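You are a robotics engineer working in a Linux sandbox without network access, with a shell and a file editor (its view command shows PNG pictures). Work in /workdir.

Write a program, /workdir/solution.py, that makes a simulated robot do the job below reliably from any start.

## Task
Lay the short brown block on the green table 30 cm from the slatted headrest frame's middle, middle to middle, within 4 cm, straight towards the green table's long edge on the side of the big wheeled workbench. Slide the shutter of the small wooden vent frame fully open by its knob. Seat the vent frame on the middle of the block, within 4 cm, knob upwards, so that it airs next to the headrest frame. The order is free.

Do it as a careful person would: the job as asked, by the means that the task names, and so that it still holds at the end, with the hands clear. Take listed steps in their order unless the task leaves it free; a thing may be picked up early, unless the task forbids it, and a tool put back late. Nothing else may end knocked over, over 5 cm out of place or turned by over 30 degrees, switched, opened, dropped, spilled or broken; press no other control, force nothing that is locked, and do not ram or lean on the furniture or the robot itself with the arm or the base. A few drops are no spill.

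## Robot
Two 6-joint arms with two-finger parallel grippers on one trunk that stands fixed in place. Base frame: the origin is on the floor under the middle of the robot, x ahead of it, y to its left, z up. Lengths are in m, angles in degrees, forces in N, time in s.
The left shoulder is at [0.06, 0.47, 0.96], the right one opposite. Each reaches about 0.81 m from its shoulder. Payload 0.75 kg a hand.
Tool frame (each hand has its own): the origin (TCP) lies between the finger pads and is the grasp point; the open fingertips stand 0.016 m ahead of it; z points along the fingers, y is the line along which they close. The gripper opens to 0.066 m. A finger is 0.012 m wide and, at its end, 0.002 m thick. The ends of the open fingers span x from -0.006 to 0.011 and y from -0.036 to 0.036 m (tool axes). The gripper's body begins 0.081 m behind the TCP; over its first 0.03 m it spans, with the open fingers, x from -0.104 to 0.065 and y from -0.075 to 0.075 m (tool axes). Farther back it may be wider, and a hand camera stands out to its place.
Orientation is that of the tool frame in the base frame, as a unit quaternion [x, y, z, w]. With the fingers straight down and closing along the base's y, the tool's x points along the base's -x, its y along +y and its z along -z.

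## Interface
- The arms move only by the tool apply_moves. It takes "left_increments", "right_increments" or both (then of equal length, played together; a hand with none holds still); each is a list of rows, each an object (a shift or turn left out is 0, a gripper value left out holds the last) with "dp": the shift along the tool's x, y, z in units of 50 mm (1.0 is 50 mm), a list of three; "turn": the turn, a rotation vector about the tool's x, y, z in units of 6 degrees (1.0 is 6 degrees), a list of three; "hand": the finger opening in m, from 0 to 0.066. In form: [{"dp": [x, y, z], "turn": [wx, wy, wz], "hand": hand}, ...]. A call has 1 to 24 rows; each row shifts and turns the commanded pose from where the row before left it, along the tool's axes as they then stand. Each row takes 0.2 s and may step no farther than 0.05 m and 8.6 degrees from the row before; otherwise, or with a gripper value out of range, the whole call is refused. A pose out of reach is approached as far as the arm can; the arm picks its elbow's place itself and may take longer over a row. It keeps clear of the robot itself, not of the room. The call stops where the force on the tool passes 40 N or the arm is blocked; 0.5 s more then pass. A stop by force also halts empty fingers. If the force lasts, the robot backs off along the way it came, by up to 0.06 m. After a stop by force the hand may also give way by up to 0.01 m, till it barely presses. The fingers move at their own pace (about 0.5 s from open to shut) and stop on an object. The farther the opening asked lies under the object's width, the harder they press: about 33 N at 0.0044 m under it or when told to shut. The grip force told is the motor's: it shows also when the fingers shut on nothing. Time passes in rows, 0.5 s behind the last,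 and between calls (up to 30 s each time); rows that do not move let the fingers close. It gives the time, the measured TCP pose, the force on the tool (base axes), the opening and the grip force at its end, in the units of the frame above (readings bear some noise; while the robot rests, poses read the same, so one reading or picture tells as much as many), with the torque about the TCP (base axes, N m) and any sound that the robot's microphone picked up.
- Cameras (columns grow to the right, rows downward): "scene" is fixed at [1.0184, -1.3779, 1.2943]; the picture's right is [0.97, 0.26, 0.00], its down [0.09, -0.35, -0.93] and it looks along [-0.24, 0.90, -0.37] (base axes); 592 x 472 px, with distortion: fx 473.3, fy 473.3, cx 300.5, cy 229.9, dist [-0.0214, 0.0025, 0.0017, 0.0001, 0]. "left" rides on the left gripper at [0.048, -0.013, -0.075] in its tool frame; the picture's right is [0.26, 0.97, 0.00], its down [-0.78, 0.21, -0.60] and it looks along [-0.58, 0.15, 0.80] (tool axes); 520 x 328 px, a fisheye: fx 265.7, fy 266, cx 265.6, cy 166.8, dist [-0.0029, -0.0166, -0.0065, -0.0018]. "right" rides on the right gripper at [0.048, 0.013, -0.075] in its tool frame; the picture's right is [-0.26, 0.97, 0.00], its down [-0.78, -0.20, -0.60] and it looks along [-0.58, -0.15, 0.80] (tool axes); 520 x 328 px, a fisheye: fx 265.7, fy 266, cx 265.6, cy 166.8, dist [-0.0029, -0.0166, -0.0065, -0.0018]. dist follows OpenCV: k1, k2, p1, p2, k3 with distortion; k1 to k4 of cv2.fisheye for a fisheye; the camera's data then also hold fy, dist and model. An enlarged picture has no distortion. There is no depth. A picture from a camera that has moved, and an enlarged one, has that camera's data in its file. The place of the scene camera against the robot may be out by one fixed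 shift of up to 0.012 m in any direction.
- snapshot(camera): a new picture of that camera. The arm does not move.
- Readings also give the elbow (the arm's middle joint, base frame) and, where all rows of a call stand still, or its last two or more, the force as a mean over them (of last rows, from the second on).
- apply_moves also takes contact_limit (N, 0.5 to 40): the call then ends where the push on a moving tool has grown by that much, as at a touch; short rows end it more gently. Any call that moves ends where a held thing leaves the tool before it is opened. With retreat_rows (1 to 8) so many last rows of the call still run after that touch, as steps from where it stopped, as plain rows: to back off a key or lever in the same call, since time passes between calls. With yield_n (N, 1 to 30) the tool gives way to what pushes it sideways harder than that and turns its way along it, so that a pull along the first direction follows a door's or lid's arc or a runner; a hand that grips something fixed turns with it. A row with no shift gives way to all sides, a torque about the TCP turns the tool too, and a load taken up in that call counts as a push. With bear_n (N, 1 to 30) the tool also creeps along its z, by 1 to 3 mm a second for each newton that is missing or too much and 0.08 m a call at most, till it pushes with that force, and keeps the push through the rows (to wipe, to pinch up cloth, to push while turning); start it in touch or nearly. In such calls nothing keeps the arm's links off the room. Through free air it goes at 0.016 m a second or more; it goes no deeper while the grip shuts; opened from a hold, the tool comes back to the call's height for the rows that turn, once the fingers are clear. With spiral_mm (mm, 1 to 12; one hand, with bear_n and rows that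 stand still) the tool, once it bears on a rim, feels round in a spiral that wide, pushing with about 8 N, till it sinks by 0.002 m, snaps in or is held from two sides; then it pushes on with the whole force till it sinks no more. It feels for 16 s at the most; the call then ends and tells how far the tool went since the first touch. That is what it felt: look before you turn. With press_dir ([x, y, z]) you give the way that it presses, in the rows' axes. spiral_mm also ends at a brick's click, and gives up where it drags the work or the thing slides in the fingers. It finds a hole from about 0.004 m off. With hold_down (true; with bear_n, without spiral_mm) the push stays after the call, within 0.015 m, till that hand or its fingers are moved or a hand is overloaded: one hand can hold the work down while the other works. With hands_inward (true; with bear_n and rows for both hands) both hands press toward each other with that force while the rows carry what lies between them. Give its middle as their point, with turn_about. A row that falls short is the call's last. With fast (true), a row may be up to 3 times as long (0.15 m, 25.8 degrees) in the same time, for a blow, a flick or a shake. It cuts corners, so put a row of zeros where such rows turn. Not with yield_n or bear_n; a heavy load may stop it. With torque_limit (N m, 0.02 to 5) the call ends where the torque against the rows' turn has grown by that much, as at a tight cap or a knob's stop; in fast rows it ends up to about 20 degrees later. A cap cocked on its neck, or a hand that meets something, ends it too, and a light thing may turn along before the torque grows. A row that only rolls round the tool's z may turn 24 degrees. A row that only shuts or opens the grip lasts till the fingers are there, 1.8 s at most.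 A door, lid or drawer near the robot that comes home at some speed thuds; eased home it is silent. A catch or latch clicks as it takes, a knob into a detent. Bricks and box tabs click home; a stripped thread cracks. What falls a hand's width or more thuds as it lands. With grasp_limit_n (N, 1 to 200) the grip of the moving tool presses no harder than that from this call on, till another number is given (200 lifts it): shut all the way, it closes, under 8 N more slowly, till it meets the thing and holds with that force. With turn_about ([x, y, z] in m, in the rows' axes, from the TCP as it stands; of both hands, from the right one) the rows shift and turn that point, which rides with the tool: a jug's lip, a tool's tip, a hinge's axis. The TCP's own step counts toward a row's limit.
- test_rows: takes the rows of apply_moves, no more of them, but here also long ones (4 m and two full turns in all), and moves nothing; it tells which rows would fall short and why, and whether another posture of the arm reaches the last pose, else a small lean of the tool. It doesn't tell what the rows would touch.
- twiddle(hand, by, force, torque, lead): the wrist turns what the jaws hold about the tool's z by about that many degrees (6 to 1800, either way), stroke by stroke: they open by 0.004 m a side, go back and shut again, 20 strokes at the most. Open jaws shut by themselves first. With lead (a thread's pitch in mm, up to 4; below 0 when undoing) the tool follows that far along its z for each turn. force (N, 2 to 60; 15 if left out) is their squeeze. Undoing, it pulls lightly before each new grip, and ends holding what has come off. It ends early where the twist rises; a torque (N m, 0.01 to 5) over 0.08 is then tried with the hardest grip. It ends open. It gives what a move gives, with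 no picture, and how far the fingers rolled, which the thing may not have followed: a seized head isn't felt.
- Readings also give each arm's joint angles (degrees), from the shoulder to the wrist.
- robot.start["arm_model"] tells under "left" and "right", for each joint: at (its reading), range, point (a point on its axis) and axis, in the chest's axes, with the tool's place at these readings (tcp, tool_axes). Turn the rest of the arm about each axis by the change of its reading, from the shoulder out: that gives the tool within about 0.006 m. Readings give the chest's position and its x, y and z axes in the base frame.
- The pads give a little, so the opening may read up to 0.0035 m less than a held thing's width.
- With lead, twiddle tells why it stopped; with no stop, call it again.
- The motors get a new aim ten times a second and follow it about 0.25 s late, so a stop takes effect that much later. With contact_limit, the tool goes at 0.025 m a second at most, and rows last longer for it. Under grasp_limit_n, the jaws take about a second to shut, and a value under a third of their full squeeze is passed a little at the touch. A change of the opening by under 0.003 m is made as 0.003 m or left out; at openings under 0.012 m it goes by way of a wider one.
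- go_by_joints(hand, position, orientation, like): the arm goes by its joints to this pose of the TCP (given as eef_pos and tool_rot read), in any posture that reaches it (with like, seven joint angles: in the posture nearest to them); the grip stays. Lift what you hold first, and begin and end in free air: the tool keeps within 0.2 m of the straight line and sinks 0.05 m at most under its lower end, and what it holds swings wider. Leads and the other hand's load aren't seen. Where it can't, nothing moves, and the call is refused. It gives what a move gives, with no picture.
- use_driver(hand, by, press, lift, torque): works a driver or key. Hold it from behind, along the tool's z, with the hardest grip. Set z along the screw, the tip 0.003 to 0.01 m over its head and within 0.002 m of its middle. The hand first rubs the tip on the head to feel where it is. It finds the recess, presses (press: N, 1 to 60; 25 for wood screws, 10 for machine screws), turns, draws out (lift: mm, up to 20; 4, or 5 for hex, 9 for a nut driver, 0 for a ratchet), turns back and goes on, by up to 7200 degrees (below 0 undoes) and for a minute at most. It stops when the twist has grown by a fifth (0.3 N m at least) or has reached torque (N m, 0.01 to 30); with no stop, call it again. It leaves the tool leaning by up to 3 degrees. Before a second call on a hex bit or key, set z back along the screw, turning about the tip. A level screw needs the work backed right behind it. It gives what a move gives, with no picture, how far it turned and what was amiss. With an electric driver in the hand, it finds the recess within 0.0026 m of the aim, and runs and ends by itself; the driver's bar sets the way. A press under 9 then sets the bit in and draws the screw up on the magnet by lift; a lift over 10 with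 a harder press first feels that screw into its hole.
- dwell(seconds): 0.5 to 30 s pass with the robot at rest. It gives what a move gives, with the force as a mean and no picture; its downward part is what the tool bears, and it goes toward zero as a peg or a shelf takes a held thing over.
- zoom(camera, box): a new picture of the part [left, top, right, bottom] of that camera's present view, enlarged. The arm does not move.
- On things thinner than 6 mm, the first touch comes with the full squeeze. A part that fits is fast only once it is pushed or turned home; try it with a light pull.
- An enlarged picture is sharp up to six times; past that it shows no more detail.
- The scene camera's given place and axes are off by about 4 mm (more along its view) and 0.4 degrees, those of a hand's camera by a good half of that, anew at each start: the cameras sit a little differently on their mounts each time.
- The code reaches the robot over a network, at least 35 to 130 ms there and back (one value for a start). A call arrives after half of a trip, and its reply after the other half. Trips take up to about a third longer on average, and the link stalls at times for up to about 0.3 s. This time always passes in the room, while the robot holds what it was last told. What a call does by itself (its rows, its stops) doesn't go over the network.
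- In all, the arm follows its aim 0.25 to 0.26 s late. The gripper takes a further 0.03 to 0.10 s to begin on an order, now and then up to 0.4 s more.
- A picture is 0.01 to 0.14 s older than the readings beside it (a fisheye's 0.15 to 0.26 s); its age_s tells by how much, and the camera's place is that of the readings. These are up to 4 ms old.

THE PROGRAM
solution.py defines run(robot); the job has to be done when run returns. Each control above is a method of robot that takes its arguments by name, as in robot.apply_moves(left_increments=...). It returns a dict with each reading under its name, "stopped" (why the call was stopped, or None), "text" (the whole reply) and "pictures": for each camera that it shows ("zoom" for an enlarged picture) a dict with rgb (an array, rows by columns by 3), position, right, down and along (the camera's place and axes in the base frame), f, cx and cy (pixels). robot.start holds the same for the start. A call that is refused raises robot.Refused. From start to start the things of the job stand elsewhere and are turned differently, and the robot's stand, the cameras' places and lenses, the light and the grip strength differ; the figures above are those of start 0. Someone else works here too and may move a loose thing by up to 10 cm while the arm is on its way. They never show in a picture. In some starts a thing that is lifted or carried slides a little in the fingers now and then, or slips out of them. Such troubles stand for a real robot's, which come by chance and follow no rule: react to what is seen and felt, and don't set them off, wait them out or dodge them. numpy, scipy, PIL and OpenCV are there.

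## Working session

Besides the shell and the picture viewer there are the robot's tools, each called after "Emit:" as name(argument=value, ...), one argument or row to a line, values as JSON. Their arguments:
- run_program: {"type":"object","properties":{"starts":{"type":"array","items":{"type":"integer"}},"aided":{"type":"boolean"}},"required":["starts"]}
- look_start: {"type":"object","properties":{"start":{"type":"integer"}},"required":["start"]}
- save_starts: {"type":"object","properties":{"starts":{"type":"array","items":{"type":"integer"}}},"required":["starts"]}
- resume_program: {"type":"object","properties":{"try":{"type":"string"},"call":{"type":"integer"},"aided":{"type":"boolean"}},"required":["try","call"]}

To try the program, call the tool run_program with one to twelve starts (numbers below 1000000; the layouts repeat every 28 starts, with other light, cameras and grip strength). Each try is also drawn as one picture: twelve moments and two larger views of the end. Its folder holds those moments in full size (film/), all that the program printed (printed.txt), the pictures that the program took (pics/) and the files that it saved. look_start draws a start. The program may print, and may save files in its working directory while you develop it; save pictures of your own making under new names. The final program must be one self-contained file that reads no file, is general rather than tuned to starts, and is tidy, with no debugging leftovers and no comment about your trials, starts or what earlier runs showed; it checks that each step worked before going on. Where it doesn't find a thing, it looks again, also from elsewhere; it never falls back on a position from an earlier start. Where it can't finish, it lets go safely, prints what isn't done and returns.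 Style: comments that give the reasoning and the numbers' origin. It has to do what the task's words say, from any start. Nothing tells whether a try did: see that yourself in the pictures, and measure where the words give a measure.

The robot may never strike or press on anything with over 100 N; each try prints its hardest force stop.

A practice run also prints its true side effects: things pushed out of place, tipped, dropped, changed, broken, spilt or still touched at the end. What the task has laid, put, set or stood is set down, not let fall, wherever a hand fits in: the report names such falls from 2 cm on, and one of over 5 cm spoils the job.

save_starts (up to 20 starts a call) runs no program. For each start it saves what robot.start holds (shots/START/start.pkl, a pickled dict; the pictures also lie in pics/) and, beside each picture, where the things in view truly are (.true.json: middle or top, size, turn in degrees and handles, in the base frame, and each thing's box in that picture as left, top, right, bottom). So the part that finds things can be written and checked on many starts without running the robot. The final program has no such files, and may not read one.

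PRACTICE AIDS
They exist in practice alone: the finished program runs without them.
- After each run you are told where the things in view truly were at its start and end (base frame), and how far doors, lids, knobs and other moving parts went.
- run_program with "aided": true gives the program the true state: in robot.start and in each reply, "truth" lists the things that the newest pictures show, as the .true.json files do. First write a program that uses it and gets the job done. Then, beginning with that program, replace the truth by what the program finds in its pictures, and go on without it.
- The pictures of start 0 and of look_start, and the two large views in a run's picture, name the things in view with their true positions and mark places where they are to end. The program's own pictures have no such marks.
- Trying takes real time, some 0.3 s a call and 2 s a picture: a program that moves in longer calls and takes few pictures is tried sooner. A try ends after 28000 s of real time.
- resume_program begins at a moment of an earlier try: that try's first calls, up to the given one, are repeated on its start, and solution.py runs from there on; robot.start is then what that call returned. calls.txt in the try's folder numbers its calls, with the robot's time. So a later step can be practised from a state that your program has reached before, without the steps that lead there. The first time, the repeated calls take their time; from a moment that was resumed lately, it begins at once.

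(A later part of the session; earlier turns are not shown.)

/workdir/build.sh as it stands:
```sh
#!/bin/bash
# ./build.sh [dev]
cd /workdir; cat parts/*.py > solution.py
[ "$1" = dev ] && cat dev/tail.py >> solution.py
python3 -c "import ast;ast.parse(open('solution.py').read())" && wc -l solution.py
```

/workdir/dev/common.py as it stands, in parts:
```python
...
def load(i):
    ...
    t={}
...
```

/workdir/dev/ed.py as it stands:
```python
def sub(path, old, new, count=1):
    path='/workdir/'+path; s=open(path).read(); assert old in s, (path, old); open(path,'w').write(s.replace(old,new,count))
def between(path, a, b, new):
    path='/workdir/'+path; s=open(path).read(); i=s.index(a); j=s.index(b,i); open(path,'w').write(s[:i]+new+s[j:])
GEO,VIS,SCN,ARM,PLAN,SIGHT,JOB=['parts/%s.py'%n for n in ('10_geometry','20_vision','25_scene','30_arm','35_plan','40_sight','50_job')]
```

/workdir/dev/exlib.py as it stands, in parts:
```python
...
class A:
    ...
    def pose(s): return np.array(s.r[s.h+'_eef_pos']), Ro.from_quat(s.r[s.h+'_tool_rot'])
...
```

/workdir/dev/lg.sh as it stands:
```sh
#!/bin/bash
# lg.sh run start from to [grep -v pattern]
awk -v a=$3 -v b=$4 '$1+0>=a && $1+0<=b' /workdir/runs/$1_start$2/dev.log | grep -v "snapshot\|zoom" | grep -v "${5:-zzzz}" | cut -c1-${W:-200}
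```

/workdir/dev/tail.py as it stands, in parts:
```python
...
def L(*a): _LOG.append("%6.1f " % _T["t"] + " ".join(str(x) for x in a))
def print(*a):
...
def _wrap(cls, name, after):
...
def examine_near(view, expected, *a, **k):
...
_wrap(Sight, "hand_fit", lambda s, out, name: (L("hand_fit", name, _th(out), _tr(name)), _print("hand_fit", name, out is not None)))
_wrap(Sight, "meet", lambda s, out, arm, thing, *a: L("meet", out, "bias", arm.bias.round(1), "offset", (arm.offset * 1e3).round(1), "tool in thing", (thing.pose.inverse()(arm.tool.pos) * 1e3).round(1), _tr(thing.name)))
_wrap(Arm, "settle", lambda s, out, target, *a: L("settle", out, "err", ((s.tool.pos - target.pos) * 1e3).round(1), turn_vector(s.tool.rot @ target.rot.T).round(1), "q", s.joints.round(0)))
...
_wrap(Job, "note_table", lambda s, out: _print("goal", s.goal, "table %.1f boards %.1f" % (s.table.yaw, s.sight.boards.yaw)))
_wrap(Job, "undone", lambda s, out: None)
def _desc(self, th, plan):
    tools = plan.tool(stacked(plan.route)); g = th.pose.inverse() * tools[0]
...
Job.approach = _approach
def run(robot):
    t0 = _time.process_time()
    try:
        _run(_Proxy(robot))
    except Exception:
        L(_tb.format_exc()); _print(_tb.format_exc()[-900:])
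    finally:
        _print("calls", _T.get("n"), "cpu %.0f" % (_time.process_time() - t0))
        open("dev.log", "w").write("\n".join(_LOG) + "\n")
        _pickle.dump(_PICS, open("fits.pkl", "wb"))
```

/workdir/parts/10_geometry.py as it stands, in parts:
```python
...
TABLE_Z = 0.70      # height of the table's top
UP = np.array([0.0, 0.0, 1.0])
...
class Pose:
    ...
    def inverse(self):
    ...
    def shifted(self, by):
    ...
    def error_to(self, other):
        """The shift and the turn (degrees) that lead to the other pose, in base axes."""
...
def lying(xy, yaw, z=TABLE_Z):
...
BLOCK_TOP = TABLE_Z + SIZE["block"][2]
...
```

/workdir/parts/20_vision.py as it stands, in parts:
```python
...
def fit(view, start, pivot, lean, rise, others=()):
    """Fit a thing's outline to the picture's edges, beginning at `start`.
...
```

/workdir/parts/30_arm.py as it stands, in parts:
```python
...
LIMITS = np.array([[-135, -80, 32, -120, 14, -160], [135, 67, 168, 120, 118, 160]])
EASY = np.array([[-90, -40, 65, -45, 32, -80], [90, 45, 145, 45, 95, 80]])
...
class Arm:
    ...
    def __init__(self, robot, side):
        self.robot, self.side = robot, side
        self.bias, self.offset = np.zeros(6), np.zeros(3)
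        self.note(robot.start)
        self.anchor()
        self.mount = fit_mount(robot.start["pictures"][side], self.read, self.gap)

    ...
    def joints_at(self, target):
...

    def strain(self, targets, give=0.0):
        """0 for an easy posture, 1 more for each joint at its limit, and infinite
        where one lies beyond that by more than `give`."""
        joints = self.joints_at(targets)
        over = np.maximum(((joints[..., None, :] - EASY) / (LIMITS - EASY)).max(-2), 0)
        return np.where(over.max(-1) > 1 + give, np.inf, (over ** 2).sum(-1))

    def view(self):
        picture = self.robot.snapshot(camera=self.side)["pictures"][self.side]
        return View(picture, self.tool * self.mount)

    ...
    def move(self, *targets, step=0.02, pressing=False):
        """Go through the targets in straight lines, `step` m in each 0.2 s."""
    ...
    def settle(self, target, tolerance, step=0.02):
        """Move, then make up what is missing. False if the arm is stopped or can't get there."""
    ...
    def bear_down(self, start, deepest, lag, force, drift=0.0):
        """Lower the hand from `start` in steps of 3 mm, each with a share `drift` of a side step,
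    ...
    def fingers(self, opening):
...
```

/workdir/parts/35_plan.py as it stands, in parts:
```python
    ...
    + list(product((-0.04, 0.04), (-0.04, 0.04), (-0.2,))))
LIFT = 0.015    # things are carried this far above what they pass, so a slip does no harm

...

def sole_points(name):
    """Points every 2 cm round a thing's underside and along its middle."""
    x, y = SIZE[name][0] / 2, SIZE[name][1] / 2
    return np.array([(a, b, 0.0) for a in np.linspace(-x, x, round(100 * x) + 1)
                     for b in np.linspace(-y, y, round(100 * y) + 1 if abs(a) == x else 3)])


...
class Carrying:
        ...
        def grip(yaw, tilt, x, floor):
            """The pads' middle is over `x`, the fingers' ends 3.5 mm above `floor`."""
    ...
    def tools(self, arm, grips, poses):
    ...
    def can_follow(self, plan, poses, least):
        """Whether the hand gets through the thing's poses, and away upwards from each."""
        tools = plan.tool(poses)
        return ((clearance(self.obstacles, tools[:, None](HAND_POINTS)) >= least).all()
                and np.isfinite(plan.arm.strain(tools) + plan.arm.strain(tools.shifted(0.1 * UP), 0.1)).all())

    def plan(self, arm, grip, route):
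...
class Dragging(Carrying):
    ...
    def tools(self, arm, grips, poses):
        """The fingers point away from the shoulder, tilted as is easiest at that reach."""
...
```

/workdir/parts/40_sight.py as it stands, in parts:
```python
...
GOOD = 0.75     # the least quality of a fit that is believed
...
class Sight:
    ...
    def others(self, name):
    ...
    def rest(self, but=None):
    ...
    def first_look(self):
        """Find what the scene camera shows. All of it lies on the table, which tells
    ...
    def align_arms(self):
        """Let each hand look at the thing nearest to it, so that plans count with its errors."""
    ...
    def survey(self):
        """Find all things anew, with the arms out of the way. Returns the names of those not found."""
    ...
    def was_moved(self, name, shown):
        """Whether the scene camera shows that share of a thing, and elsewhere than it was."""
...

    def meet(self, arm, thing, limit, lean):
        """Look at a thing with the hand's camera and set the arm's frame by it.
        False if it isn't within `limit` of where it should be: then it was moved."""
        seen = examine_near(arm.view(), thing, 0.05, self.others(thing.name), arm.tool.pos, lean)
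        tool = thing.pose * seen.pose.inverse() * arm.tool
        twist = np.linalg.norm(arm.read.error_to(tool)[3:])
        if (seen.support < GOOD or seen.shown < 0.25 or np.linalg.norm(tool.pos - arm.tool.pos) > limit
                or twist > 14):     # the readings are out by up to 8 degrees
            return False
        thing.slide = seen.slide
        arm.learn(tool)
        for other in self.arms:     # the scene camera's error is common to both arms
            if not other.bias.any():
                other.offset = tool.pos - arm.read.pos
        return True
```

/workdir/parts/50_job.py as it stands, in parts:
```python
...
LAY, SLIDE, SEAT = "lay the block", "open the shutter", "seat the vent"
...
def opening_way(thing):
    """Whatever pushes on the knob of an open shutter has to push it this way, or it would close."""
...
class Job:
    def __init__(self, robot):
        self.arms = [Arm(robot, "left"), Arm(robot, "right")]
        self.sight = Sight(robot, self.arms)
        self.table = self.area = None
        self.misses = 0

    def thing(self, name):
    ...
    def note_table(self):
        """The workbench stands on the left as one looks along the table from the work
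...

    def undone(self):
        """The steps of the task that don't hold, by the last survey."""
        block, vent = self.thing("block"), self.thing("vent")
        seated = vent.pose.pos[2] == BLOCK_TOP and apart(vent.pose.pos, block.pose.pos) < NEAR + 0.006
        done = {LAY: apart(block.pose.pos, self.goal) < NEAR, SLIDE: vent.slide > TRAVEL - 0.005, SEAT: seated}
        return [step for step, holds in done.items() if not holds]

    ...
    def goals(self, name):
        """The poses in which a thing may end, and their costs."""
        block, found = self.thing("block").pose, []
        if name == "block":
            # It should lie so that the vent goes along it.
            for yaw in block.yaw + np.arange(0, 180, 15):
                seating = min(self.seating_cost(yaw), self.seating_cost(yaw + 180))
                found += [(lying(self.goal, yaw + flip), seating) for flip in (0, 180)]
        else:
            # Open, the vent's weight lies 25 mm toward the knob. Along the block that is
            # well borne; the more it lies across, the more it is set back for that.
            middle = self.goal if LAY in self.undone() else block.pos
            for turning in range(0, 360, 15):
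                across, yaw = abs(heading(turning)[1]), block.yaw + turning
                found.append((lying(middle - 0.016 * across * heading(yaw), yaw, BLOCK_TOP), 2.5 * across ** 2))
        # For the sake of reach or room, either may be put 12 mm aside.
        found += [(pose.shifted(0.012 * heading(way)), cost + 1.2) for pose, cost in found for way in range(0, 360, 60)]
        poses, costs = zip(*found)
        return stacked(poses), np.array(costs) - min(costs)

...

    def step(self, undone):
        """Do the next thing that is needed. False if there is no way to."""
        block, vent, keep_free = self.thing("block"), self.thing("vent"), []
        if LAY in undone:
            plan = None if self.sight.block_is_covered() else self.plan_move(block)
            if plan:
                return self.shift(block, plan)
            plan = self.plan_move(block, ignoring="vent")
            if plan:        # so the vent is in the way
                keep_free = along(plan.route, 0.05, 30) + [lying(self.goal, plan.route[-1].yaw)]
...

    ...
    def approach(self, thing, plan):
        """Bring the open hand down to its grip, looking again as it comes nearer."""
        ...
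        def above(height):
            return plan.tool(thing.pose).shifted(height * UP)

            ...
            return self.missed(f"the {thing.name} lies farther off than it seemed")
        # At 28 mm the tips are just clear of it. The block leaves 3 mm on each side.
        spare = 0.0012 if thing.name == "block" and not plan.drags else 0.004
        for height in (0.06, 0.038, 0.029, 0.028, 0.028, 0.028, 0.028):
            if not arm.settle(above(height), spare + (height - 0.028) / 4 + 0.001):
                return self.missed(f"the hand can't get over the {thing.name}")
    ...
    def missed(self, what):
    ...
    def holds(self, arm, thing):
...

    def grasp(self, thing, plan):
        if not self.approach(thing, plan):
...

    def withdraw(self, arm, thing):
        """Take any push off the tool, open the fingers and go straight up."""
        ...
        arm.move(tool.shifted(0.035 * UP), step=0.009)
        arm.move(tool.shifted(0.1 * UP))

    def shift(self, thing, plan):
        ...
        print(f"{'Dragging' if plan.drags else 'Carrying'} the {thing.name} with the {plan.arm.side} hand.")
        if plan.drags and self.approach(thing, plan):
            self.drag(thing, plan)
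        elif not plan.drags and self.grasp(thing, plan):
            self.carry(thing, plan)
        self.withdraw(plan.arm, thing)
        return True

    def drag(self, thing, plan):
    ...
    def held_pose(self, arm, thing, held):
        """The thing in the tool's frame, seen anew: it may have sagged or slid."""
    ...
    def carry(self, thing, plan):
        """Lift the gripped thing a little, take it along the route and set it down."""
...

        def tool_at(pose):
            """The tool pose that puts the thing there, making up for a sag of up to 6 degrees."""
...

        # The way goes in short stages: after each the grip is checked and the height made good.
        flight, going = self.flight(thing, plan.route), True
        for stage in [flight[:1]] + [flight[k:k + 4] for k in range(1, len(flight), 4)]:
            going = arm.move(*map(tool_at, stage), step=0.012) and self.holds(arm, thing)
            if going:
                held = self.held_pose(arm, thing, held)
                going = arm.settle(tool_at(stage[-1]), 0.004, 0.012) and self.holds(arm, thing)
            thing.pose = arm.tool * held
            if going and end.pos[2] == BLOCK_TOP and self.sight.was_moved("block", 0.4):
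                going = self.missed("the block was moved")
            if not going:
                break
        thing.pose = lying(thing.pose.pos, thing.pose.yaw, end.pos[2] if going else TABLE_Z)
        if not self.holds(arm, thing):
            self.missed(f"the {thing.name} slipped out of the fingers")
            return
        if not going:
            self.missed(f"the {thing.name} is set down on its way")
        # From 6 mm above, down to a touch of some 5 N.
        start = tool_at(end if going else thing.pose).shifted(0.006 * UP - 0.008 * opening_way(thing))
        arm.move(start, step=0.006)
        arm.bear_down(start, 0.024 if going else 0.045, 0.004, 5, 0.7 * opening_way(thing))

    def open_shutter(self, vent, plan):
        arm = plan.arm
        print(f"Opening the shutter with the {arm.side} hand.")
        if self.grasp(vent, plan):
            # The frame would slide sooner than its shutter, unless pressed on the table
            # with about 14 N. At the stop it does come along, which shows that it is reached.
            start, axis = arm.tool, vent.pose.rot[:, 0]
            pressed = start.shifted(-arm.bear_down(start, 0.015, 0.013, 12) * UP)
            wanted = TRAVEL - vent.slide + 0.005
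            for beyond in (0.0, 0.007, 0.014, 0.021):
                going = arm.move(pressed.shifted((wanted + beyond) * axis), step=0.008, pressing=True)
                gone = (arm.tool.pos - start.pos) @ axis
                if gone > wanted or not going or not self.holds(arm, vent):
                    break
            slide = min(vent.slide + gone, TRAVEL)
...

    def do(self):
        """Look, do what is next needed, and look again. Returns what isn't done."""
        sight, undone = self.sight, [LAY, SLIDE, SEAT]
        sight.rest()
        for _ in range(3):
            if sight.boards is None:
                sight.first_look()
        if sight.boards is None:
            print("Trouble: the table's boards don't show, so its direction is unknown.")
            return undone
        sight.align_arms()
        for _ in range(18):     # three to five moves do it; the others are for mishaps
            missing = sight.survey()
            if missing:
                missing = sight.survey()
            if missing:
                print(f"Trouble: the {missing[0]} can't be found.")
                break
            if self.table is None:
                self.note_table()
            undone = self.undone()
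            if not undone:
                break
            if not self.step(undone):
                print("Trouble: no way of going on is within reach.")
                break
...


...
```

```bash
cd /workdir; cat runs/013_start2/printed.txt | head -40; W=220 dev/lg.sh 013 2 60 175 "rows" | head -70
```

```text
goal [0.5601 0.0388 0.7   ] table 90.2 boards 89.5
27 Dragging the block with the left hand.
56 Carrying the block with the left hand.
93 Opening the shutter with the right hand.
130 Carrying the vent with the left hand.
138 Trouble: the vent is not where it was seen.
149 Carrying the vent with the left hand.
158 Trouble: the vent is not where it was seen.
169 Carrying the vent with the left hand.
178 Trouble: the vent is not where it was seen.
190 Carrying the vent with the left hand.
199 Trouble: the vent is not where it was seen.
211 Carrying the vent with the left hand.
219 Trouble: the vent is not where it was seen.
231 Carrying the vent with the left hand.
240 Trouble: the vent is not where it was seen.
252 Carrying the vent with the left hand.
260 Trouble: the vent is not where it was seen.
273 Carrying the vent with the left hand.
281 Trouble: the vent is not where it was seen.
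294 Carrying the vent with the left hand.
303 Trouble: the vent is not where it was seen.
315 Carrying the vent with the left hand.
324 Trouble: the vent is not where it was seen.
336 Carrying the vent with the left hand.
344 Trouble: the vent is not where it was seen.
356 Carrying the vent with the left hand.
365 Trouble: the vent is not where it was seen.
377 Carrying the vent with the left hand.
385 Trouble: the vent is not where it was seen.
397 Carrying the vent with the left hand.
406 Trouble: the vent is not where it was seen.
418 Carrying the vent with the left hand.
426 Trouble: the vent is not where it was seen.
438 Not done: seat the vent.
calls 258 cpu 54
  61.2   near block [0.52   0.0839 0.7019] yaw 71.6 tilt 0.6 slide 0.0000 sup 1.00 shown 0.47
  61.2 meet True bias [0.1 0.5 0.2 0.7 2.  2.1] offset [11.9 -8.3  3.8] tool in thing [-11.5  12.4 125.4] TRUE [0.509, 0.091, 0.712] yaw -109.0 tilt 0 
  62.7 settle True err [ 1.  -1.9  1. ] [ 0.1 -0.3 -0.2] q [-31.  55.  59. -34.  60.  91.]
  62.7   near block [0.5157 0.0868 0.6996] yaw 71.5 tilt 0.1 slide 0.0000 sup 1.00 shown 0.57
  62.7 meet True bias [0.1 0.5 0.2 0.7 2.1 2. ] offset [12.1 -8.6  4.1] tool in thing [-2.4 -1.5 83.8] TRUE [0.509, 0.091, 0.712] yaw -109.0 tilt 0 
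  64.0 settle True err [-0.1 -0.1  0.4] [-0.2 -0.1 -0. ] q [-31.  57.  60. -35.  58.  93.]
  64.0   near block [0.5149 0.0874 0.6996] yaw 71.5 tilt 0.1 slide 0.0000 sup 1.00 shown 0.63
  64.0 meet True bias [0.  0.4 0.2 0.8 2.2 1.9] offset [13.  -9.5  4.4] tool in thing [-1.4 -0.7 61.1] TRUE [0.509, 0.091, 0.712] yaw -109.0 tilt 0 
  65.2 settle True err [-0.1  0.4 -0.7] [-0.1  0.1  0. ] q [-30.  58.  60. -36.  57.  94.]
  65.2   near block [0.5154 0.0864 0.6998] yaw 71.6 tilt 0.1 slide 0.0000 sup 1.00 shown 0.67
  65.2 meet True bias [0.  0.4 0.2 0.9 2.3 1.9] offset [13.5 -9.6  4.6] tool in thing [-0.1  0.2 50.8] TRUE [0.509, 0.091, 0.712] yaw -109.0 tilt 0 
  69.7 held  [10.9  0.1 20.7] -> block [0.513  0.087  0.7012] yaw 71.7 tilt 0.3 slide 0.0000 sup 1.00 shown 1.00 TRUE [0.507, 0.093, 0.714] yaw -109.0 tilt 1 
  71.0 settle True err [-0.1  0.5 -0.6] [-0.1 -0.1  0.1] q [-30.  60.  59. -36.  57.  94.]
  74.2 held  [10.8  0.1 20.8] -> block [0.5387 0.0608 0.7144] yaw 97.2 tilt 0.6 slide 0.0000 sup 1.00 shown 1.00 TRUE [0.532, 0.066, 0.727] yaw -83.0 tilt 1 
  74.2 settle True err [-2.   1.3 -0.6] [ 0.5  0.4 -0. ] q [-33.  59.  61. -34.  43.  68.]
  76.9 held  [12.9  0.  19.6] -> block [0.5618 0.037  0.7267] yaw 116.0 tilt 1.4 slide 0.0000 sup 1.00 shown 1.00 TRUE [0.555, 0.04, 0.741] yaw -64.0 tilt 2 
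  78.0 settle True err [0.7 0.9 0.4] [ 0.3 -0.2  0.3] q [-37.  61.  57. -23.  35.  39.]
  92.7   near headrest [0.8599 0.0399 0.7027] yaw 90.2 tilt 0.1 slide 0.0000 sup 0.96 shown 0.96
  92.7 scene_fit headrest headrest [0.8599 0.0399 0.7027] yaw 90.2 tilt 0.1 slide 0.0000 sup 0.96 shown 0.96 TRUE [0.851, 0.043, 0.722] yaw -90.0 tilt 0 
  92.7   near vent [ 0.3185 -0.0567  0.6985] yaw -89.8 tilt 0.1 slide -0.0005 sup 0.99 shown 0.91
  92.7 scene_fit vent vent [ 0.3185 -0.0567  0.6985] yaw -89.8 tilt 0.1 slide -0.0005 sup 0.99 shown 0.91 TRUE [0.316, -0.05, 0.714] yaw -90.0 tilt 0 0.0
  92.7   near block [0.5641 0.0348 0.7017] yaw 115.6 tilt 0.1 slide 0.0000 sup 1.00 shown 1.00
  92.7 scene_fit block block [0.5641 0.0348 0.7017] yaw 115.6 tilt 0.1 slide 0.0000 sup 1.00 shown 1.00 TRUE [0.555, 0.039, 0.712] yaw -64.0 tilt 0 
  92.7 PRINT Opening the shutter with the right hand.
  92.7 PLAN r tilt 12 at [-60.   0.  43.] yaw 180 via 0 dyaw 0 to [ 0.319  -0.1871  0.7   ] q [[59.0, 48.0, 78.0, 10.0, 46.0, -30.0], [49.0, 34.0, 109.0, 17.0, 31.0, -47.0]]
  98.2   near vent [ 0.323  -0.0575  0.7041] yaw -89.8 tilt 0.7 slide -0.0006 sup 1.00 shown 0.34
  98.2 meet True bias [ 1.  -0.3 -0.1 -2.3 -2.1 -5.7] offset [-2.8 -3.6 -4.8] tool in thing [-65.8 -10.1 147.8] TRUE [0.316, -0.05, 0.714] yaw -90.0 tilt 0 0.0
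  99.8 settle True err [1.1 0.9 0.7] [-0.2 -0.2 -0.2] q [ 58.  42.  76.  10.  54. -29.]
  99.8   near vent [ 0.3193 -0.0567  0.7002] yaw -89.8 tilt 0.2 slide -0.0002 sup 1.00 shown 0.33
  99.8 meet True bias [ 1.  -0.3 -0.1 -2.6 -2.2 -5.5] offset [-4.1 -3.6 -4.9] tool in thing [-61.2  -0.1 103.7] TRUE [0.316, -0.05, 0.714] yaw -90.0 tilt 0 0.0
 101.1 settle True err [ 0.8 -0.1  0.2] [0.3 0.  0. ] q [ 58.  44.  77.  11.  51. -31.]
 101.1   near vent [ 0.3191 -0.0564  0.6999] yaw -89.8 tilt 0.1 slide 0.0004 sup 0.99 shown 0.26
 101.1 meet True bias [ 1.1 -0.3 -0.1 -2.8 -2.2 -5.3] offset [-5.  -3.6 -4.9] tool in thing [-59.9   0.1  81.4] TRUE [0.316, -0.05, 0.714] yaw -90.0 tilt 0 0.0
 103.5 settle True err [-0.1 -0.7 -1.6] [-0.4  0.4  0. ] q [ 58.  45.  77.  11.  51. -31.]
 103.5   near vent [ 0.3186 -0.0563  0.6999] yaw -89.8 tilt 0.2 slide 0.0006 sup 0.99 shown 0.25
 103.5 meet True bias [ 1.1 -0.3 -0.1 -3.  -2.3 -5.2] offset [-5.5 -3.7 -4.9] tool in thing [-59.2  -0.3  70.6] TRUE [0.316, -0.05, 0.714] yaw -90.0 tilt 0 0.0
 130.0   near headrest [0.8599 0.0399 0.7027] yaw 90.2 tilt 0.1 slide 0.0000 sup 0.96 shown 0.96
 130.0 scene_fit headrest headrest [0.8599 0.0399 0.7027] yaw 90.2 tilt 0.1 slide 0.0000 sup 0.96 shown 0.96 TRUE [0.851, 0.043, 0.722] yaw -90.0 tilt 0 
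 130.0   near vent [ 0.324  -0.0643  0.6988] yaw -90.4 tilt 0.1 slide 0.1142 sup 0.99 shown 0.88
 130.0 scene_fit vent vent [ 0.324  -0.0643  0.6988] yaw -90.4 tilt 0.1 slide 0.1142 sup 0.99 shown 0.88 TRUE [0.321, -0.058, 0.714] yaw -91.0 tilt 0 0.1148
 130.0   near block [0.5637 0.0346 0.7016] yaw 115.6 tilt 0.1 slide 0.0000 sup 1.00 shown 1.00
 130.0 scene_fit block block [0.5637 0.0346 0.7016] yaw 115.6 tilt 0.1 slide 0.0000 sup 1.00 shown 1.00 TRUE [0.555, 0.039, 0.712] yaw -64.0 tilt 0 
 130.0 PRINT Carrying the vent with the left hand.
 130.0 PLAN l tilt 36 at [57.  0. 44.] yaw 0 via 0 dyaw 41 to [0.561  0.0378 0.725 ] q [[-62.0, 56.0, 69.0, -39.0, 25.0, 57.0], [-40.0, 67.0, 41.0, -10.0, 34.0, 13.0]]
 138.1   near vent [ 0.3305 -0.0605  0.6976] yaw -90.4 tilt 0.2 slide 0.1141 sup 1.00 shown 0.21
 138.1 meet False bias [0.  0.4 0.2 0.9 2.3 1.9] offset [13.5 -9.6  4.6] tool in thing [ 62.1 -14.5 148.7] TRUE [0.321, -0.058, 0.714] yaw -91.0 tilt 0 0.1148
 138.1 PRINT Trouble: the vent is not where it was seen.
 149.0   near headrest [0.8599 0.0399 0.7027] yaw 90.2 tilt 0.1 slide 0.0000 sup 0.96 shown 0.96
 149.0 scene_fit headrest headrest [0.8599 0.0399 0.7027] yaw 90.2 tilt 0.1 slide 0.0000 sup 0.96 shown 0.96 TRUE [0.851, 0.043, 0.722] yaw -90.0 tilt 0 
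 149.0   near vent [ 0.3244 -0.0642  0.699 ] yaw -90.4 tilt 0.1 slide 0.1142 sup 1.00 shown 0.88
 149.0 scene_fit vent vent [ 0.3244 -0.0642  0.699 ] yaw -90.4 tilt 0.1 slide 0.1142 sup 1.00 shown 0.88 TRUE [0.321, -0.058, 0.714] yaw -91.0 tilt 0 0.1148
 149.0   near block [0.5639 0.0347 0.7017] yaw 115.6 tilt 0.1 slide 0.0000 sup 1.00 shown 1.00
 149.0 scene_fit block block [0.5639 0.0347 0.7017] yaw 115.6 tilt 0.1 slide 0.0000 sup 1.00 shown 1.00 TRUE [0.555, 0.039, 0.712] yaw -64.0 tilt 0 
 149.0 PRINT Carrying the vent with the left hand.
 149.0 PLAN l tilt 41 at [56.  0. 44.] yaw 0 via 0 dyaw 41 to [0.5612 0.0378 0.725 ] q [[-61.0, 55.0, 73.0, -56.0, 21.0, 74.0], [-40.0, 64.0, 49.0, -15.0, 24.0, 18.0]]
 157.8   near vent [ 0.3306 -0.0604  0.6975] yaw -90.3 tilt 0.2 slide 0.1139 sup 1.00 shown 0.18
 157.8 meet False bias [0.  0.4 0.2 0.9 2.3 1.9] offset [13.5 -9.6  4.6] tool in thing [ 57.6 -13.9 150.2] TRUE [0.321, -0.058, 0.714] yaw -91.0 tilt 0 0.1148
 157.8 PRINT Trouble: the vent is not where it was seen.
 169.4   near headrest [0.86   0.0399 0.7027] yaw 90.2 tilt 0.1 slide 0.0000 sup 0.96 shown 0.96
 169.4 scene_fit headrest headrest [0.86   0.0399 0.7027] yaw 90.2 tilt 0.1 slide 0.0000 sup 0.96 shown 0.96 TRUE [0.851, 0.043, 0.722] yaw -90.0 tilt 0 
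 169.4   near vent [ 0.3245 -0.0642  0.699 ] yaw -90.4 tilt 0.1 slide 0.1147 sup 1.00 shown 0.88
 169.4 scene_fit vent vent [ 0.3245 -0.0642  0.699 ] yaw -90.4 tilt 0.1 slide 0.1147 sup 1.00 shown 0.88 TRUE [0.321, -0.058, 0.714] yaw -91.0 tilt 0 0.1148
 169.4   near block [0.564  0.0347 0.7017] yaw 115.6 tilt 0.1 slide 0.0000 sup 1.00 shown 1.00
 169.4 scene_fit block block [0.564  0.0347 0.7017] yaw 115.6 tilt 0.1 slide 0.0000 sup 1.00 shown 1.00 TRUE [0.555, 0.039, 0.712] yaw -64.0 tilt 0 
 169.4 PRINT Carrying the vent with the left hand.
 169.4 PLAN l tilt 41 at [57. -0. 44.] yaw 0 via 0 dyaw 41 to [0.5613 0.0378 0.725 ] q [[-61.0, 55.0, 73.0, -55.0, 21.0, 73.0], [-40.0, 64.0, 49.0, -15.0, 24.0, 18.0]]
```

```bash
cd /workdir; cat dev/fits.py; grep -n "#[0-9]* snapshot" runs/013_start2/dev.log | awk '$2+0>95 && $2+0<160' | head -20; python3 - <<'E'
import pickle
P=pickle.load(open('/workdir/runs/013_start2/fits.pkl','rb'))
print([p[0] for p in P][:60])
E
```

```text
import sys,pickle,cv2,numpy as np
run,start=sys.argv[1:3]; want=sys.argv[3:]
P=pickle.load(open(f'/workdir/runs/{run}_start{start}/fits.pkl','rb'))
if not want: print([t for t,_ in P]); sys.exit()
ims=[cv2.resize(cv2.imdecode(b,1),(520,380),interpolation=cv2.INTER_AREA) for t,b in P if t[1:] in want]
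c=3 if len(ims)>4 else 2
ims+=[ims[0]*0]*(-len(ims)%c)
cv2.imwrite('/workdir/view/a.png',np.vstack([np.hstack(ims[k:k+c]) for k in range(0,len(ims),c)]))
131:  98.2    #72 snapshot {'camera': 'right'}
136:  99.8    #74 snapshot {'camera': 'right'}
141: 101.1    #76 snapshot {'camera': 'right'}
146: 103.5    #78 snapshot {'camera': 'right'}
178: 138.1    #100 snapshot {'camera': 'left'}
199: 157.8    #110 snapshot {'camera': 'left'}
['#11', '#14', '#16', '#17', '#18', '#20', '#22', '#24', '#26', '#37', '#38', '#39', '#41', '#43', '#45', '#47', '#68', '#69', '#70', '#72', '#74', '#76', '#78', '#95', '#96', '#97', '#100', '#105', '#106', '#107', '#110', '#116', '#117', '#118', '#121', '#127', '#128', '#129', '#132', '#138', '#139', '#140', '#143', '#149', '#150', '#151', '#154', '#160', '#161', '#162', '#165', '#171', '#172', '#173', '#176', '#182', '#183', '#184', '#187', '#193']
```

```bash
cd /workdir; python3 dev/fits.py 013 2 72 78 100 110
```

```text
(no output)
```

View /workdir/view/a.png

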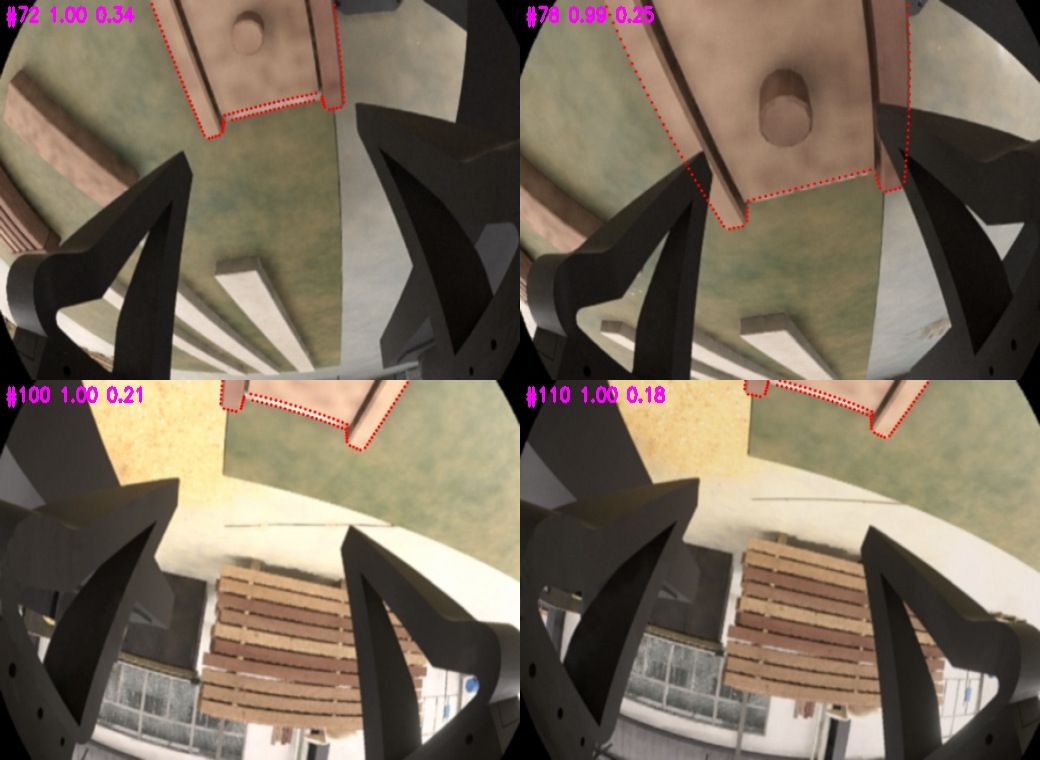

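```bash
cd /workdir; for s in 19 20 21 1 3; do echo == $s; grep "PLAN" runs/013_start$s/dev.log | tail -1 | cut -c1-200; grep "held" runs/013_start$s/dev.log | tail -1| cut -c1-200;  grep "scene_fit block" runs/013_start$s/dev.log | tail -1| cut -c1-200; grep "scene_fit vent" runs/013_start$s/dev.log | tail -1| cut -c1-200; done; W=230 dev/lg.sh 013 20 135 200 | tail -32
```

```text
== 19
 151.8 PLAN r tilt -24 at [53.  0. 41.] yaw 180 via 0 dyaw -25 to [ 0.2507 -0.5293  0.725 ] q [[41.0, 38.0, 104.0, 6.0, 62.0, 8.0], [-10.0, 16.0, 145.0, -8.0, 44.0, -7.0]]
 177.0 held same [-63.7   0.2  15.9] -> vent [ 0.2507 -0.528   0.7392] yaw -175.1 tilt 0.5 slide 0.1134 sup 0.95 shown 1.00 TRUE [0.265, -0.512, 0.754] yaw -175.0 tilt 1 0.1135
 151.8 scene_fit block block [ 0.2428 -0.53    0.7034] yaw 154.9 tilt 0.2 slide 0.0000 sup 1.00 shown 0.88 TRUE [0.247, -0.521, 0.712] yaw 154.0 tilt 0 
 190.4 scene_fit vent vent [ 0.2584 -0.5325  0.7249] yaw -174.2 tilt 0.0 slide 0.1189 sup 0.71 shown 0.31 TRUE [0.27, -0.513, 0.739] yaw -175.0 tilt 0 0.115
== 20
  87.7 PLAN l tilt 22 at [58. -1. 44.] yaw -150 via 0 dyaw -75 to [0.5695 0.0235 0.725 ] q [[-52.0, 29.0, 122.0, 47.0, 32.0, -120.0], [-37.0, 59.0, 53.0, -2.0, 47.0, 11.0]]
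 122.9 held  [-30.9 -28.6  57.2] -> vent [0.5678 0.022  0.7389] yaw 102.9 tilt 0.5 slide 0.1144 sup 0.97 shown 0.87 TRUE [0.577, 0.024, 0.754] yaw 103.0 tilt 2 0.115
  87.7 scene_fit block block [0.5685 0.0275 0.7053] yaw 87.9 tilt 0.2 slide 0.0000 sup 1.00 shown 1.00 TRUE [0.561, 0.03, 0.712] yaw -93.0 tilt 0 
 138.9 scene_fit vent vent [0.5823 0.0202 0.7289] yaw 103.8 tilt 0.2 slide 0.1156 sup 0.98 shown 0.66 TRUE [0.579, 0.022, 0.739] yaw 103.0 tilt 0 0.115
== 21
 123.9 PLAN l tilt 12 at [54.  0. 43.] yaw 180 via 0 dyaw -31 to [0.5111 0.0204 0.725 ] q [[-40.0, 31.0, 114.0, 18.0, 26.0, -52.0], [-46.0, 56.0, 57.0, 3.0, 55.0, -13.0]]
 149.0 held  [-44.6  -0.1  52.6] -> vent [0.5111 0.0203 0.7381] yaw 145.8 tilt 0.5 slide 0.1130 sup 1.00 shown 0.87 TRUE [0.527, 0.018, 0.752] yaw 146.0 tilt 1 0.1143
 123.9 scene_fit block block [0.5111 0.0204 0.7023] yaw 146.1 tilt 0.1 slide 0.0000 sup 1.00 shown 1.00 TRUE [0.52, 0.021, 0.712] yaw 146.0 tilt 0 
 164.7 scene_fit vent vent [0.5156 0.0185 0.7251] yaw 146.5 tilt 0.1 slide 0.1146 sup 0.99 shown 0.60 TRUE [0.531, 0.017, 0.739] yaw 147.0 tilt 0 0.115
== 1
 127.8 PLAN r tilt 30 at [58. -1. 44.] yaw -120 via 0 dyaw -38 to [ 0.4958 -0.1309  0.725 ] q [[68.0, 61.0, 56.0, -20.0, 34.0, 32.0], [53.0, 44.0, 87.0, -42.0, 30.0, 73.0]]
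 157.3 held  [ -5.7 -48.7  50.9] -> vent [ 0.4964 -0.1299  0.7411] yaw 131.7 tilt 0.2 slide 0.1147 sup 1.00 shown 0.98 TRUE [0.5, -0.12, 0.753] yaw 131.0 tilt 1 0.1149
 127.8 scene_fit block block [ 0.4931 -0.1279  0.7009] yaw 146.7 tilt 0.1 slide 0.0000 sup 1.00 shown 1.00 TRUE [0.493, -0.119, 0.712] yaw 147.0 tilt 0 
 172.4 scene_fit vent vent [ 0.5012 -0.1297  0.7256] yaw 131.9 tilt 0.0 slide 0.1143 sup 0.93 shown 0.59 TRUE [0.502, -0.121, 0.739] yaw 132.0 tilt 0 0.115
== 3
 123.0 PLAN r tilt 12 at [56.  0. 43.] yaw 180 via 0 dyaw 37 to [ 0.4956 -0.1989  0.725 ] q [[55.0, 49.0, 77.0, 4.0, 43.0, -15.0], [20.0, 43.0, 82.0, 15.0, 55.0, -92.0]]
 151.7 held  [-46.8  -0.7  53.3] -> vent [ 0.497  -0.2002  0.738 ] yaw -76.2 tilt 0.3 slide 0.1144 sup 1.00 shown 0.96 TRUE [0.506, -0.201, 0.755] yaw -76.0 tilt 1 0.115
 123.0 scene_fit block block [ 0.4956 -0.1989  0.7016] yaw 104.1 tilt 0.2 slide 0.0000 sup 1.00 shown 1.00 TRUE [0.498, -0.204, 0.712] yaw -75.0 tilt 0 
 167.0 scene_fit vent vent [ 0.4978 -0.1947  0.7255] yaw -75.5 tilt 0.2 slide 0.1170 sup 0.93 shown 0.57 TRUE [0.503, -0.198, 0.739] yaw -75.0 tilt 0 0.115
 135.1    #104 l 5 rows [0.5633, 0.0759, 0.8658] F [4.7, -3.6, -8.0] gap 0.05  
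 138.9    #105 l 16 rows [0.3491, 0.4709, 1.1832] F [11.4, -2.0, 10.2] gap 0.0659  
 138.9   near headrest [ 0.5601 -0.2798  0.7029] yaw 0.1 tilt 0.3 slide 0.0000 sup 0.95 shown 1.00
 138.9 scene_fit headrest headrest [ 0.5601 -0.2798  0.7029] yaw 0.1 tilt 0.3 slide 0.0000 sup 0.95 shown 1.00 TRUE [0.555, -0.277, 0.722] yaw 180.0 tilt 0 
 138.9   near vent [0.5823 0.0202 0.7289] yaw 103.8 tilt 0.2 slide 0.1156 sup 0.98 shown 0.66
 138.9 scene_fit vent vent [0.5823 0.0202 0.7289] yaw 103.8 tilt 0.2 slide 0.1156 sup 0.98 shown 0.66 TRUE [0.579, 0.022, 0.739] yaw 103.0 tilt 0 0.115
 138.9   near block [0.5616 0.0303 0.703 ] yaw 88.7 tilt 0.0 slide 0.0000 sup 1.00 shown 0.11
 138.9 PRINT The job is done.
```

```bash
cd /workdir; cp -r parts dev/parts_013; python3 - <<'E'
import sys; sys.path.insert(0,'dev')
from ed import *
# failures make a posture dearer
sub(ARM,'''        self.bias, self.offset = np.zeros(6), np.zeros(3)
''','''        self.bias, self.offset = np.zeros(6), np.zeros(3)
        self.failures = []      # the postures of grips that didn't work
''')
between(ARM,'    def strain(self','    def view(self)','''    def strain(self, targets, give=0.0):
        """0 for an easy posture, 1 more for each joint at its limit, and infinite where one lies
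        beyond that by more than `give`. Failures in a like posture add to it, so another is tried."""
        joints = self.joints_at(targets)
        over = np.maximum(((joints[..., None, :] - EASY) / (LIMITS - EASY)).max(-2), 0)
        failures = sum(np.abs(joints - failure).max(-1) < 15 for failure in self.failures)
        return np.where(over.max(-1) > 1 + give, np.inf, (over ** 2).sum(-1) + 0.5 * failures ** 2)

''')
sub(PLAN,'''def sole_points(name):''','''def raised(tools, height):
    """Tool poses this far above their grips. They go straight up till the tips are clear
    of the thing, then back along the fingers, so that the camera keeps it in view."""
    return tools.shifted(height * UP - max(height - CLEAR, 0) * tools.rot[..., 2] * [1, 1, 0])


def sole_points(name):''')
sub(PLAN,'''LIFT = 0.015 ''','''CLEAR = 0.028   # this far above their grip the fingertips are just clear of block or knob
LIFT = 0.015 ''')
sub(PLAN,"plan.arm.strain(tools.shifted(0.1 * UP), 0.1)","plan.arm.strain(raised(tools, 0.1), 0.1)")
sub(JOB,"return plan.tool(thing.pose).shifted(height * UP)","return raised(plan.tool(thing.pose), height)")
sub(JOB,'''        # At 28 mm the tips are just clear of it. The block leaves 3 mm on each side.
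''','''        # The block leaves the fingers 3 mm on each side.
''')
sub(JOB,"(0.06, 0.038, 0.029, 0.028, 0.028, 0.028, 0.028)","(0.06, 0.038, 0.029) + (CLEAR,) * 4")
sub(JOB,"(height - 0.028) / 4","(height - CLEAR) / 4")
sub(JOB,"arm.move(tool.shifted(0.1 * UP))","arm.move(raised(tool, 0.1))")
between(JOB,'    def grasp(self','    def withdraw(','''    def take(self, thing, plan):
        """Grip the thing or, to drag it, stand on it. False where that failed."""
        taken = self.approach(thing, plan)
        if taken and not plan.drags:
            plan.arm.fingers(0.0)
            taken = self.holds(plan.arm, thing) or self.missed(f"the fingers didn't get the {thing.name}")
        if not taken:
            plan.arm.failures.append(plan.arm.joints_at(plan.tool(thing.pose)))
        return taken

''')
sub(JOB,'''        if plan.drags and self.approach(thing, plan):
            self.drag(thing, plan)
        elif not plan.drags and self.grasp(thing, plan):
            self.carry(thing, plan)
''','''        if self.take(thing, plan):
            (self.drag if plan.drags else self.carry)(thing, plan)
''')
sub(JOB,"if self.grasp(vent, plan):","if self.take(vent, plan):")
between(JOB,'        # The way goes in short stages','    def open_shutter','''        # The way goes in short stages: after each the grip is checked and the height made good.
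        flight, passed, going = self.flight(thing, plan.route), [], True
        while going and len(passed) < len(flight):
            stage = flight[len(passed):][:4 if passed else 1]
            going = arm.move(*map(tool_at, stage), step=0.012) and self.holds(arm, thing)
            if going:
                held = self.held_pose(arm, thing, held)
                thing.pose = arm.tool * held
                going = end.pos[2] == TABLE_Z or self.block_stays(arm)
            going = going and arm.settle(tool_at(stage[-1]), 0.004, 0.012) and self.holds(arm, thing)
            thing.pose = lying((arm.tool * held).pos, (arm.tool * held).yaw)
            passed += stage if going else []
        if not self.holds(arm, thing):
            self.missed(f"the {thing.name} slipped out of the fingers")
            return
        if not going:
            # Back by 4 cm at least, to where there is bare table under it or to where it came from.
            self.missed(f"the {thing.name} is taken back and set down")
            back = self.flight(thing, [thing.pose, *passed[::-1], plan.route[0]])
            free = next((k for k, pose in enumerate(back) if k > 1 and pose.pos[2] < BLOCK_TOP), None)
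            end = lying(back[free].pos, back[free].yaw) if free else plan.route[0]
            arm.move(*map(tool_at, back[:free]), step=0.012)
        # From 6 mm above, down to a touch of some 5 N.
        start = tool_at(end).shifted(0.006 * UP - 0.006 * opening_way(thing))
        arm.move(start, step=0.006)
        arm.bear_down(start, 0.024, 0.004, 5, 0.7 * opening_way(thing))
        thing.pose = end

    def block_stays(self, arm):
        """Check on the block as the vent nears it. Where the hand's camera sees it too,
        that makes good what the arm's frame has drifted since the grip."""
        if self.sight.was_moved("block", 0.4):
            return self.missed("the block was moved")
        self.sight.meet(arm, self.thing("block"), 0.02, 1.0, least_shown=0.45)
        return True

''')
between(SIGHT,'    def meet(self','        thing.slide = seen.slide','''    def meet(self, arm, thing, limit, lean, least_shown=0.12):
        """Look at a thing with the hand's camera and set the arm's frame by it.
        False if it isn't within `limit` of where it should be: then it was moved."""
        seen = examine_near(arm.view(), thing, 0.05, self.others(thing.name), arm.tool.pos, lean)
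        tool = thing.pose * seen.pose.inverse() * arm.tool
        twist = np.linalg.norm(arm.read.error_to(tool)[3:])
        # A tilted hand may see one end alone; so little has to fit all the better.
        sure = seen.shown > least_shown and seen.support > (GOOD if seen.shown > 0.25 else 0.9)
        # The readings are out by up to 8 degrees, so twice that is a false fit.
        if not sure or np.linalg.norm(tool.pos - arm.tool.pos) > limit or twist > 15:
            return False
''')
between(JOB,'    def do(self)','def run(robot)','''    def do(self):
        """Look, do what is next needed, and look again."""
        sight = self.sight
        sight.rest()
        for _ in range(3):
            if sight.boards is None:
                sight.first_look()
        if sight.boards is None:
            return self.missed("the table's boards don't show, so its direction is unknown")
        sight.align_arms()
        for moves_left in range(18, -1, -1):    # three to five moves do it; the others are for mishaps
            missing = sight.survey() and sight.survey()
            if missing:
                return self.missed(f"the {missing[0]} can't be found")
            if self.table is None:
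                self.note_table()
            self.review()
            if not self.undone or not moves_left:
                break
            if not self.step():
                return self.missed("no way of going on is within reach")
        return not self.undone


''')
import re
p='/workdir/'+JOB; s=open(p).read()
s=s[:s.index('def run(robot)')]+'''def run(robot):
    job = Job(robot)
    try:
        job.do()
        job.sight.rest()
    except robot.Refused as refusal:    # all rows are within the limits, so it was an empty hand's way to rest
        print(f"Trouble: {refusal}")
    print("Not done: " + ", ".join(job.undone) + "." if job.undone else "The job is done.")
'''
open(p,'w').write(s)
sub(JOB,'''        self.misses = 0
''','''        self.undone, self.misses = [LAY, SLIDE, SEAT], 0
''')
sub(JOB,'''    def undone(self):
        """The steps of the task that don't hold, by the last survey."""''','''    def review(self):
        """Note the steps of the task that don't hold, by the last survey."""''')
sub(JOB,"        return [step for step, holds in done.items() if not holds]","        self.undone = [step for step, holds in done.items() if not holds]")
sub(JOB,"LAY in self.undone() else","LAY in self.undone else")
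sub(JOB,"    def step(self, undone):","    def step(self):")
sub(JOB,'''block, vent, keep_free = self.thing("block"), self.thing("vent"), []''','''block, vent, undone, keep_free = self.thing("block"), self.thing("vent"), self.undone, []''')
sub('dev/tail.py','_wrap(Job, "undone", lambda s, out: None)\n','')
sub('dev/tail.py','lambda s, out, arm, thing, *a: L("meet"','lambda s, out, arm, thing, *a, **k: L("meet"')
E
cat dev/sim.sh dev/t5.py dev/t8.py; ./build.sh dev
```

```text
cd /workdir/dev; (python3 t5.py $(seq 0 13) > a.txt & python3 t5.py $(seq 14 27) > b.txt; wait; cat a.txt b.txt | awk '/^[0-9]/{printf "\n%s %s %s %s %s |",$1,$2,$4,$5,$6} /^ /{printf " %s %s %s;",$1,$2,$3}')
from lib import *
HEAD={2:(0.842,0.032),15:(0.87,-0.08),19:(0.038,-0.727)}
def fake(i):
    s,t=load(i); job=Job.__new__(Job); job.arms=[]
    for side in ('left','right'):
        a=Arm.__new__(Arm); a.side=side; a.bias=np.zeros(6); a.offset=np.zeros(3); job.arms.append(a)
    tb=t.get('green steel table',dict(top=[0.874,-0.225,0.7],size=None,yaw=180)); P=lying(tb['top'],tb['yaw']+180)
    S=job.sight=Sight.__new__(Sight); S.arms=job.arms; S.things={n:true_thing(t,n) or Thing(n,lying(HEAD[i],P.yaw)) for n in NAMES}
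    S.boards=P*Pose([-0.13,(P.inverse()(S.things['headrest'].pose.pos))[1]+0.27,0]); job.note_table(); job.misses=0
    return job
def desc(job,th,plan):
    tools=plan.tool(stacked(plan.route)); g=th.pose.inverse()*tools[0]
    return '%s tilt %.0f x %.0f yaw %.0f via %d dyaw %.0f d %.2f q2 %s'%(plan.arm.side[0],np.degrees(np.arcsin(-g.rot[2,0])),g.pos[0]*1e3,bearing(-g.rot[:,0]),len(plan.route)-2,wrap(plan.route[-1].yaw-plan.route[0].yaw),apart(plan.route[0].pos,plan.route[-1].pos),plan.arm.joints_at(tools)[[0,-1],1].round(0))
def sim(job,tag):
    out=[]
    def shift(th,plan):
        if plan is None: return False
        out.append(('DRAG ' if plan.drags else 'carry ')+th.name+' '+desc(job,th,plan)); th.pose=plan.route[-1]; return True
    def op(th,plan): out.append('open vent '+desc(job,th,plan)); th.slide=TRAVEL; return True
    job.shift,job.open_shutter=shift,op; t0=time.time()
    for k in range(8):
        u=job.undone()
        if not u: break
        if not job.step(u): out.append('STUCK'); break
    print(tag,'%.1fs'%(time.time()-t0),'rel %.0f'%wrap(job.thing('vent').pose.yaw-job.thing('block').pose.yaw,180),job.undone(),'\n     '+'\n     '.join(out),flush=True)
if __name__=='__main__':
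  for i in map(int,sys.argv[1:]) if sys.argv[1:] else range(28): sim(fake(i),i)
from t5 import *
import io,contextlib
seed=int(sys.argv[1]); rng=np.random.default_rng(seed)
for k in range(int(sys.argv[2])):
    i=rng.integers(28); job=fake(i); name=rng.choice(['block','block','vent','vent','headrest']); th=job.thing(name); p0=th.pose
    for _ in range(100):
        d=rng.uniform(.05,.1)*heading(rng.uniform(0,360)); th.pose=lying(p0.pos+d,p0.yaw+rng.uniform(-15,15))
        ob=obstacles_of([o for o in job.sight.others(name) if o.name!='chest']+[Thing('boards',job.sight.boards)])
        if clearance(ob,th.pose(sole_points(name))).min()>0.01: break
    sim(job,'%d/%s/%.3f,%.3f,%.0f'%(i,name,*th.pose.pos[:2],th.pose.yaw))
1487 solution.py
```

```bash
cd /workdir; python3 - <<'E'
import sys; sys.path.insert(0,'dev')
from ed import *
sub('dev/t5.py',"a.offset=np.zeros(3);","a.offset=np.zeros(3); a.failures=[];")
sub('dev/t5.py',"u=job.undone()","job.review(); u=job.undone")
sub('dev/t5.py',"job.step(u)","job.step()")
sub('dev/t5.py',"job.undone(),","job.undone,")
E
head -12 dev/lib.py; bash dev/sim.sh
```

```text
import glob,pickle,json,sys,time
for f in sorted(glob.glob('/workdir/parts/*.py')): exec(compile(open(f).read(),f,'exec'))
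np.set_printoptions(precision=3,suppress=True,linewidth=190)
from common import load
NM={'seasoned sample':'block','sliding vent':'vent','cabin headrest':'headrest'}
def true_thing(t,name):
    k=[a for a,b in NM.items() if b==name][0]
    if k not in t: return None
    return Thing(name,lying(t[k]['centre'],t[k]['yaw']),t['second vent shutter']['now'] if name=='vent' else 0)
def draw(view,things,scale=1,color=(0,0,255),im=None):
    if im is None:
        im=cv2.resize(np.clip(view.rgb,0,255).astype(np.uint8)[:,:,::-1],None,fx=scale,fy=scale,interpolation=cv2.INTER_CUBIC)

0 4.5s 0 []  | carry block r; open vent l; carry vent l;
1 3.7s -15 []  | DRAG block r; carry block r; open vent l; carry vent r;
2 3.0s -30 []  | DRAG block l; carry block l; open vent r; carry vent r;
3 3.8s 0 []  | DRAG block r; carry block r; open vent l; carry vent r;
4 1.2s -30 []  | carry block r; open vent l; carry vent l;
5 1.4s -0 []  | carry block r; open vent l; carry vent r;
6 1.4s 0 []  | carry block r; open vent l; carry vent r;
7 1.0s 0 []  | carry block r; open vent l; carry vent l;
8 1.4s 0 []  | carry block r; open vent r; carry vent r;
9 1.4s 0 []  | carry block r; open vent l; carry vent r;
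10 3.7s -0 []  | DRAG block r; carry block r; open vent l; carry vent r;
11 3.2s -0 []  | carry block r; open vent l; carry vent l; carry vent r;
12 3.2s 0 []  | carry block r; open vent l; carry vent l; carry vent r;
13 2.4s 0 []  | carry block r; open vent l; carry vent r;
14 3.9s -15 []  | DRAG block r; carry block r; open vent l; carry vent l; carry vent r;
15 5.0s 0 []  | carry block l; carry block r; open vent r; carry vent r;
16 5.2s 0 []  | DRAG block r; carry block r; open vent l; carry vent r;
17 2.6s -0 []  | carry block r; open vent l; carry vent l;
18 4.0s -15 []  | DRAG block r; carry block r; open vent l; carry vent l;
19 1.0s 15 []  | carry block r; open vent r; carry vent r;
20 2.4s 15 []  | DRAG block l; open vent l; carry vent l;
21 4.1s 0 []  | DRAG block r; carry block l; open vent l; carry vent l;
22 4.9s 0 []  | DRAG block r; carry block r; open vent l; carry vent r;
23 1.8s -0 []  | carry block r; open vent l; carry vent l; carry vent r;
24 1.2s 0 []  | carry block r; open vent l; carry vent r;
25 1.4s -0 []  | carry block r; open vent r; carry vent r;
26 1.5s -15 []  | carry block r; open vent l; carry vent r;
27 1.4s 0 []  | carry block r; open vent r; carry vent r;
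```

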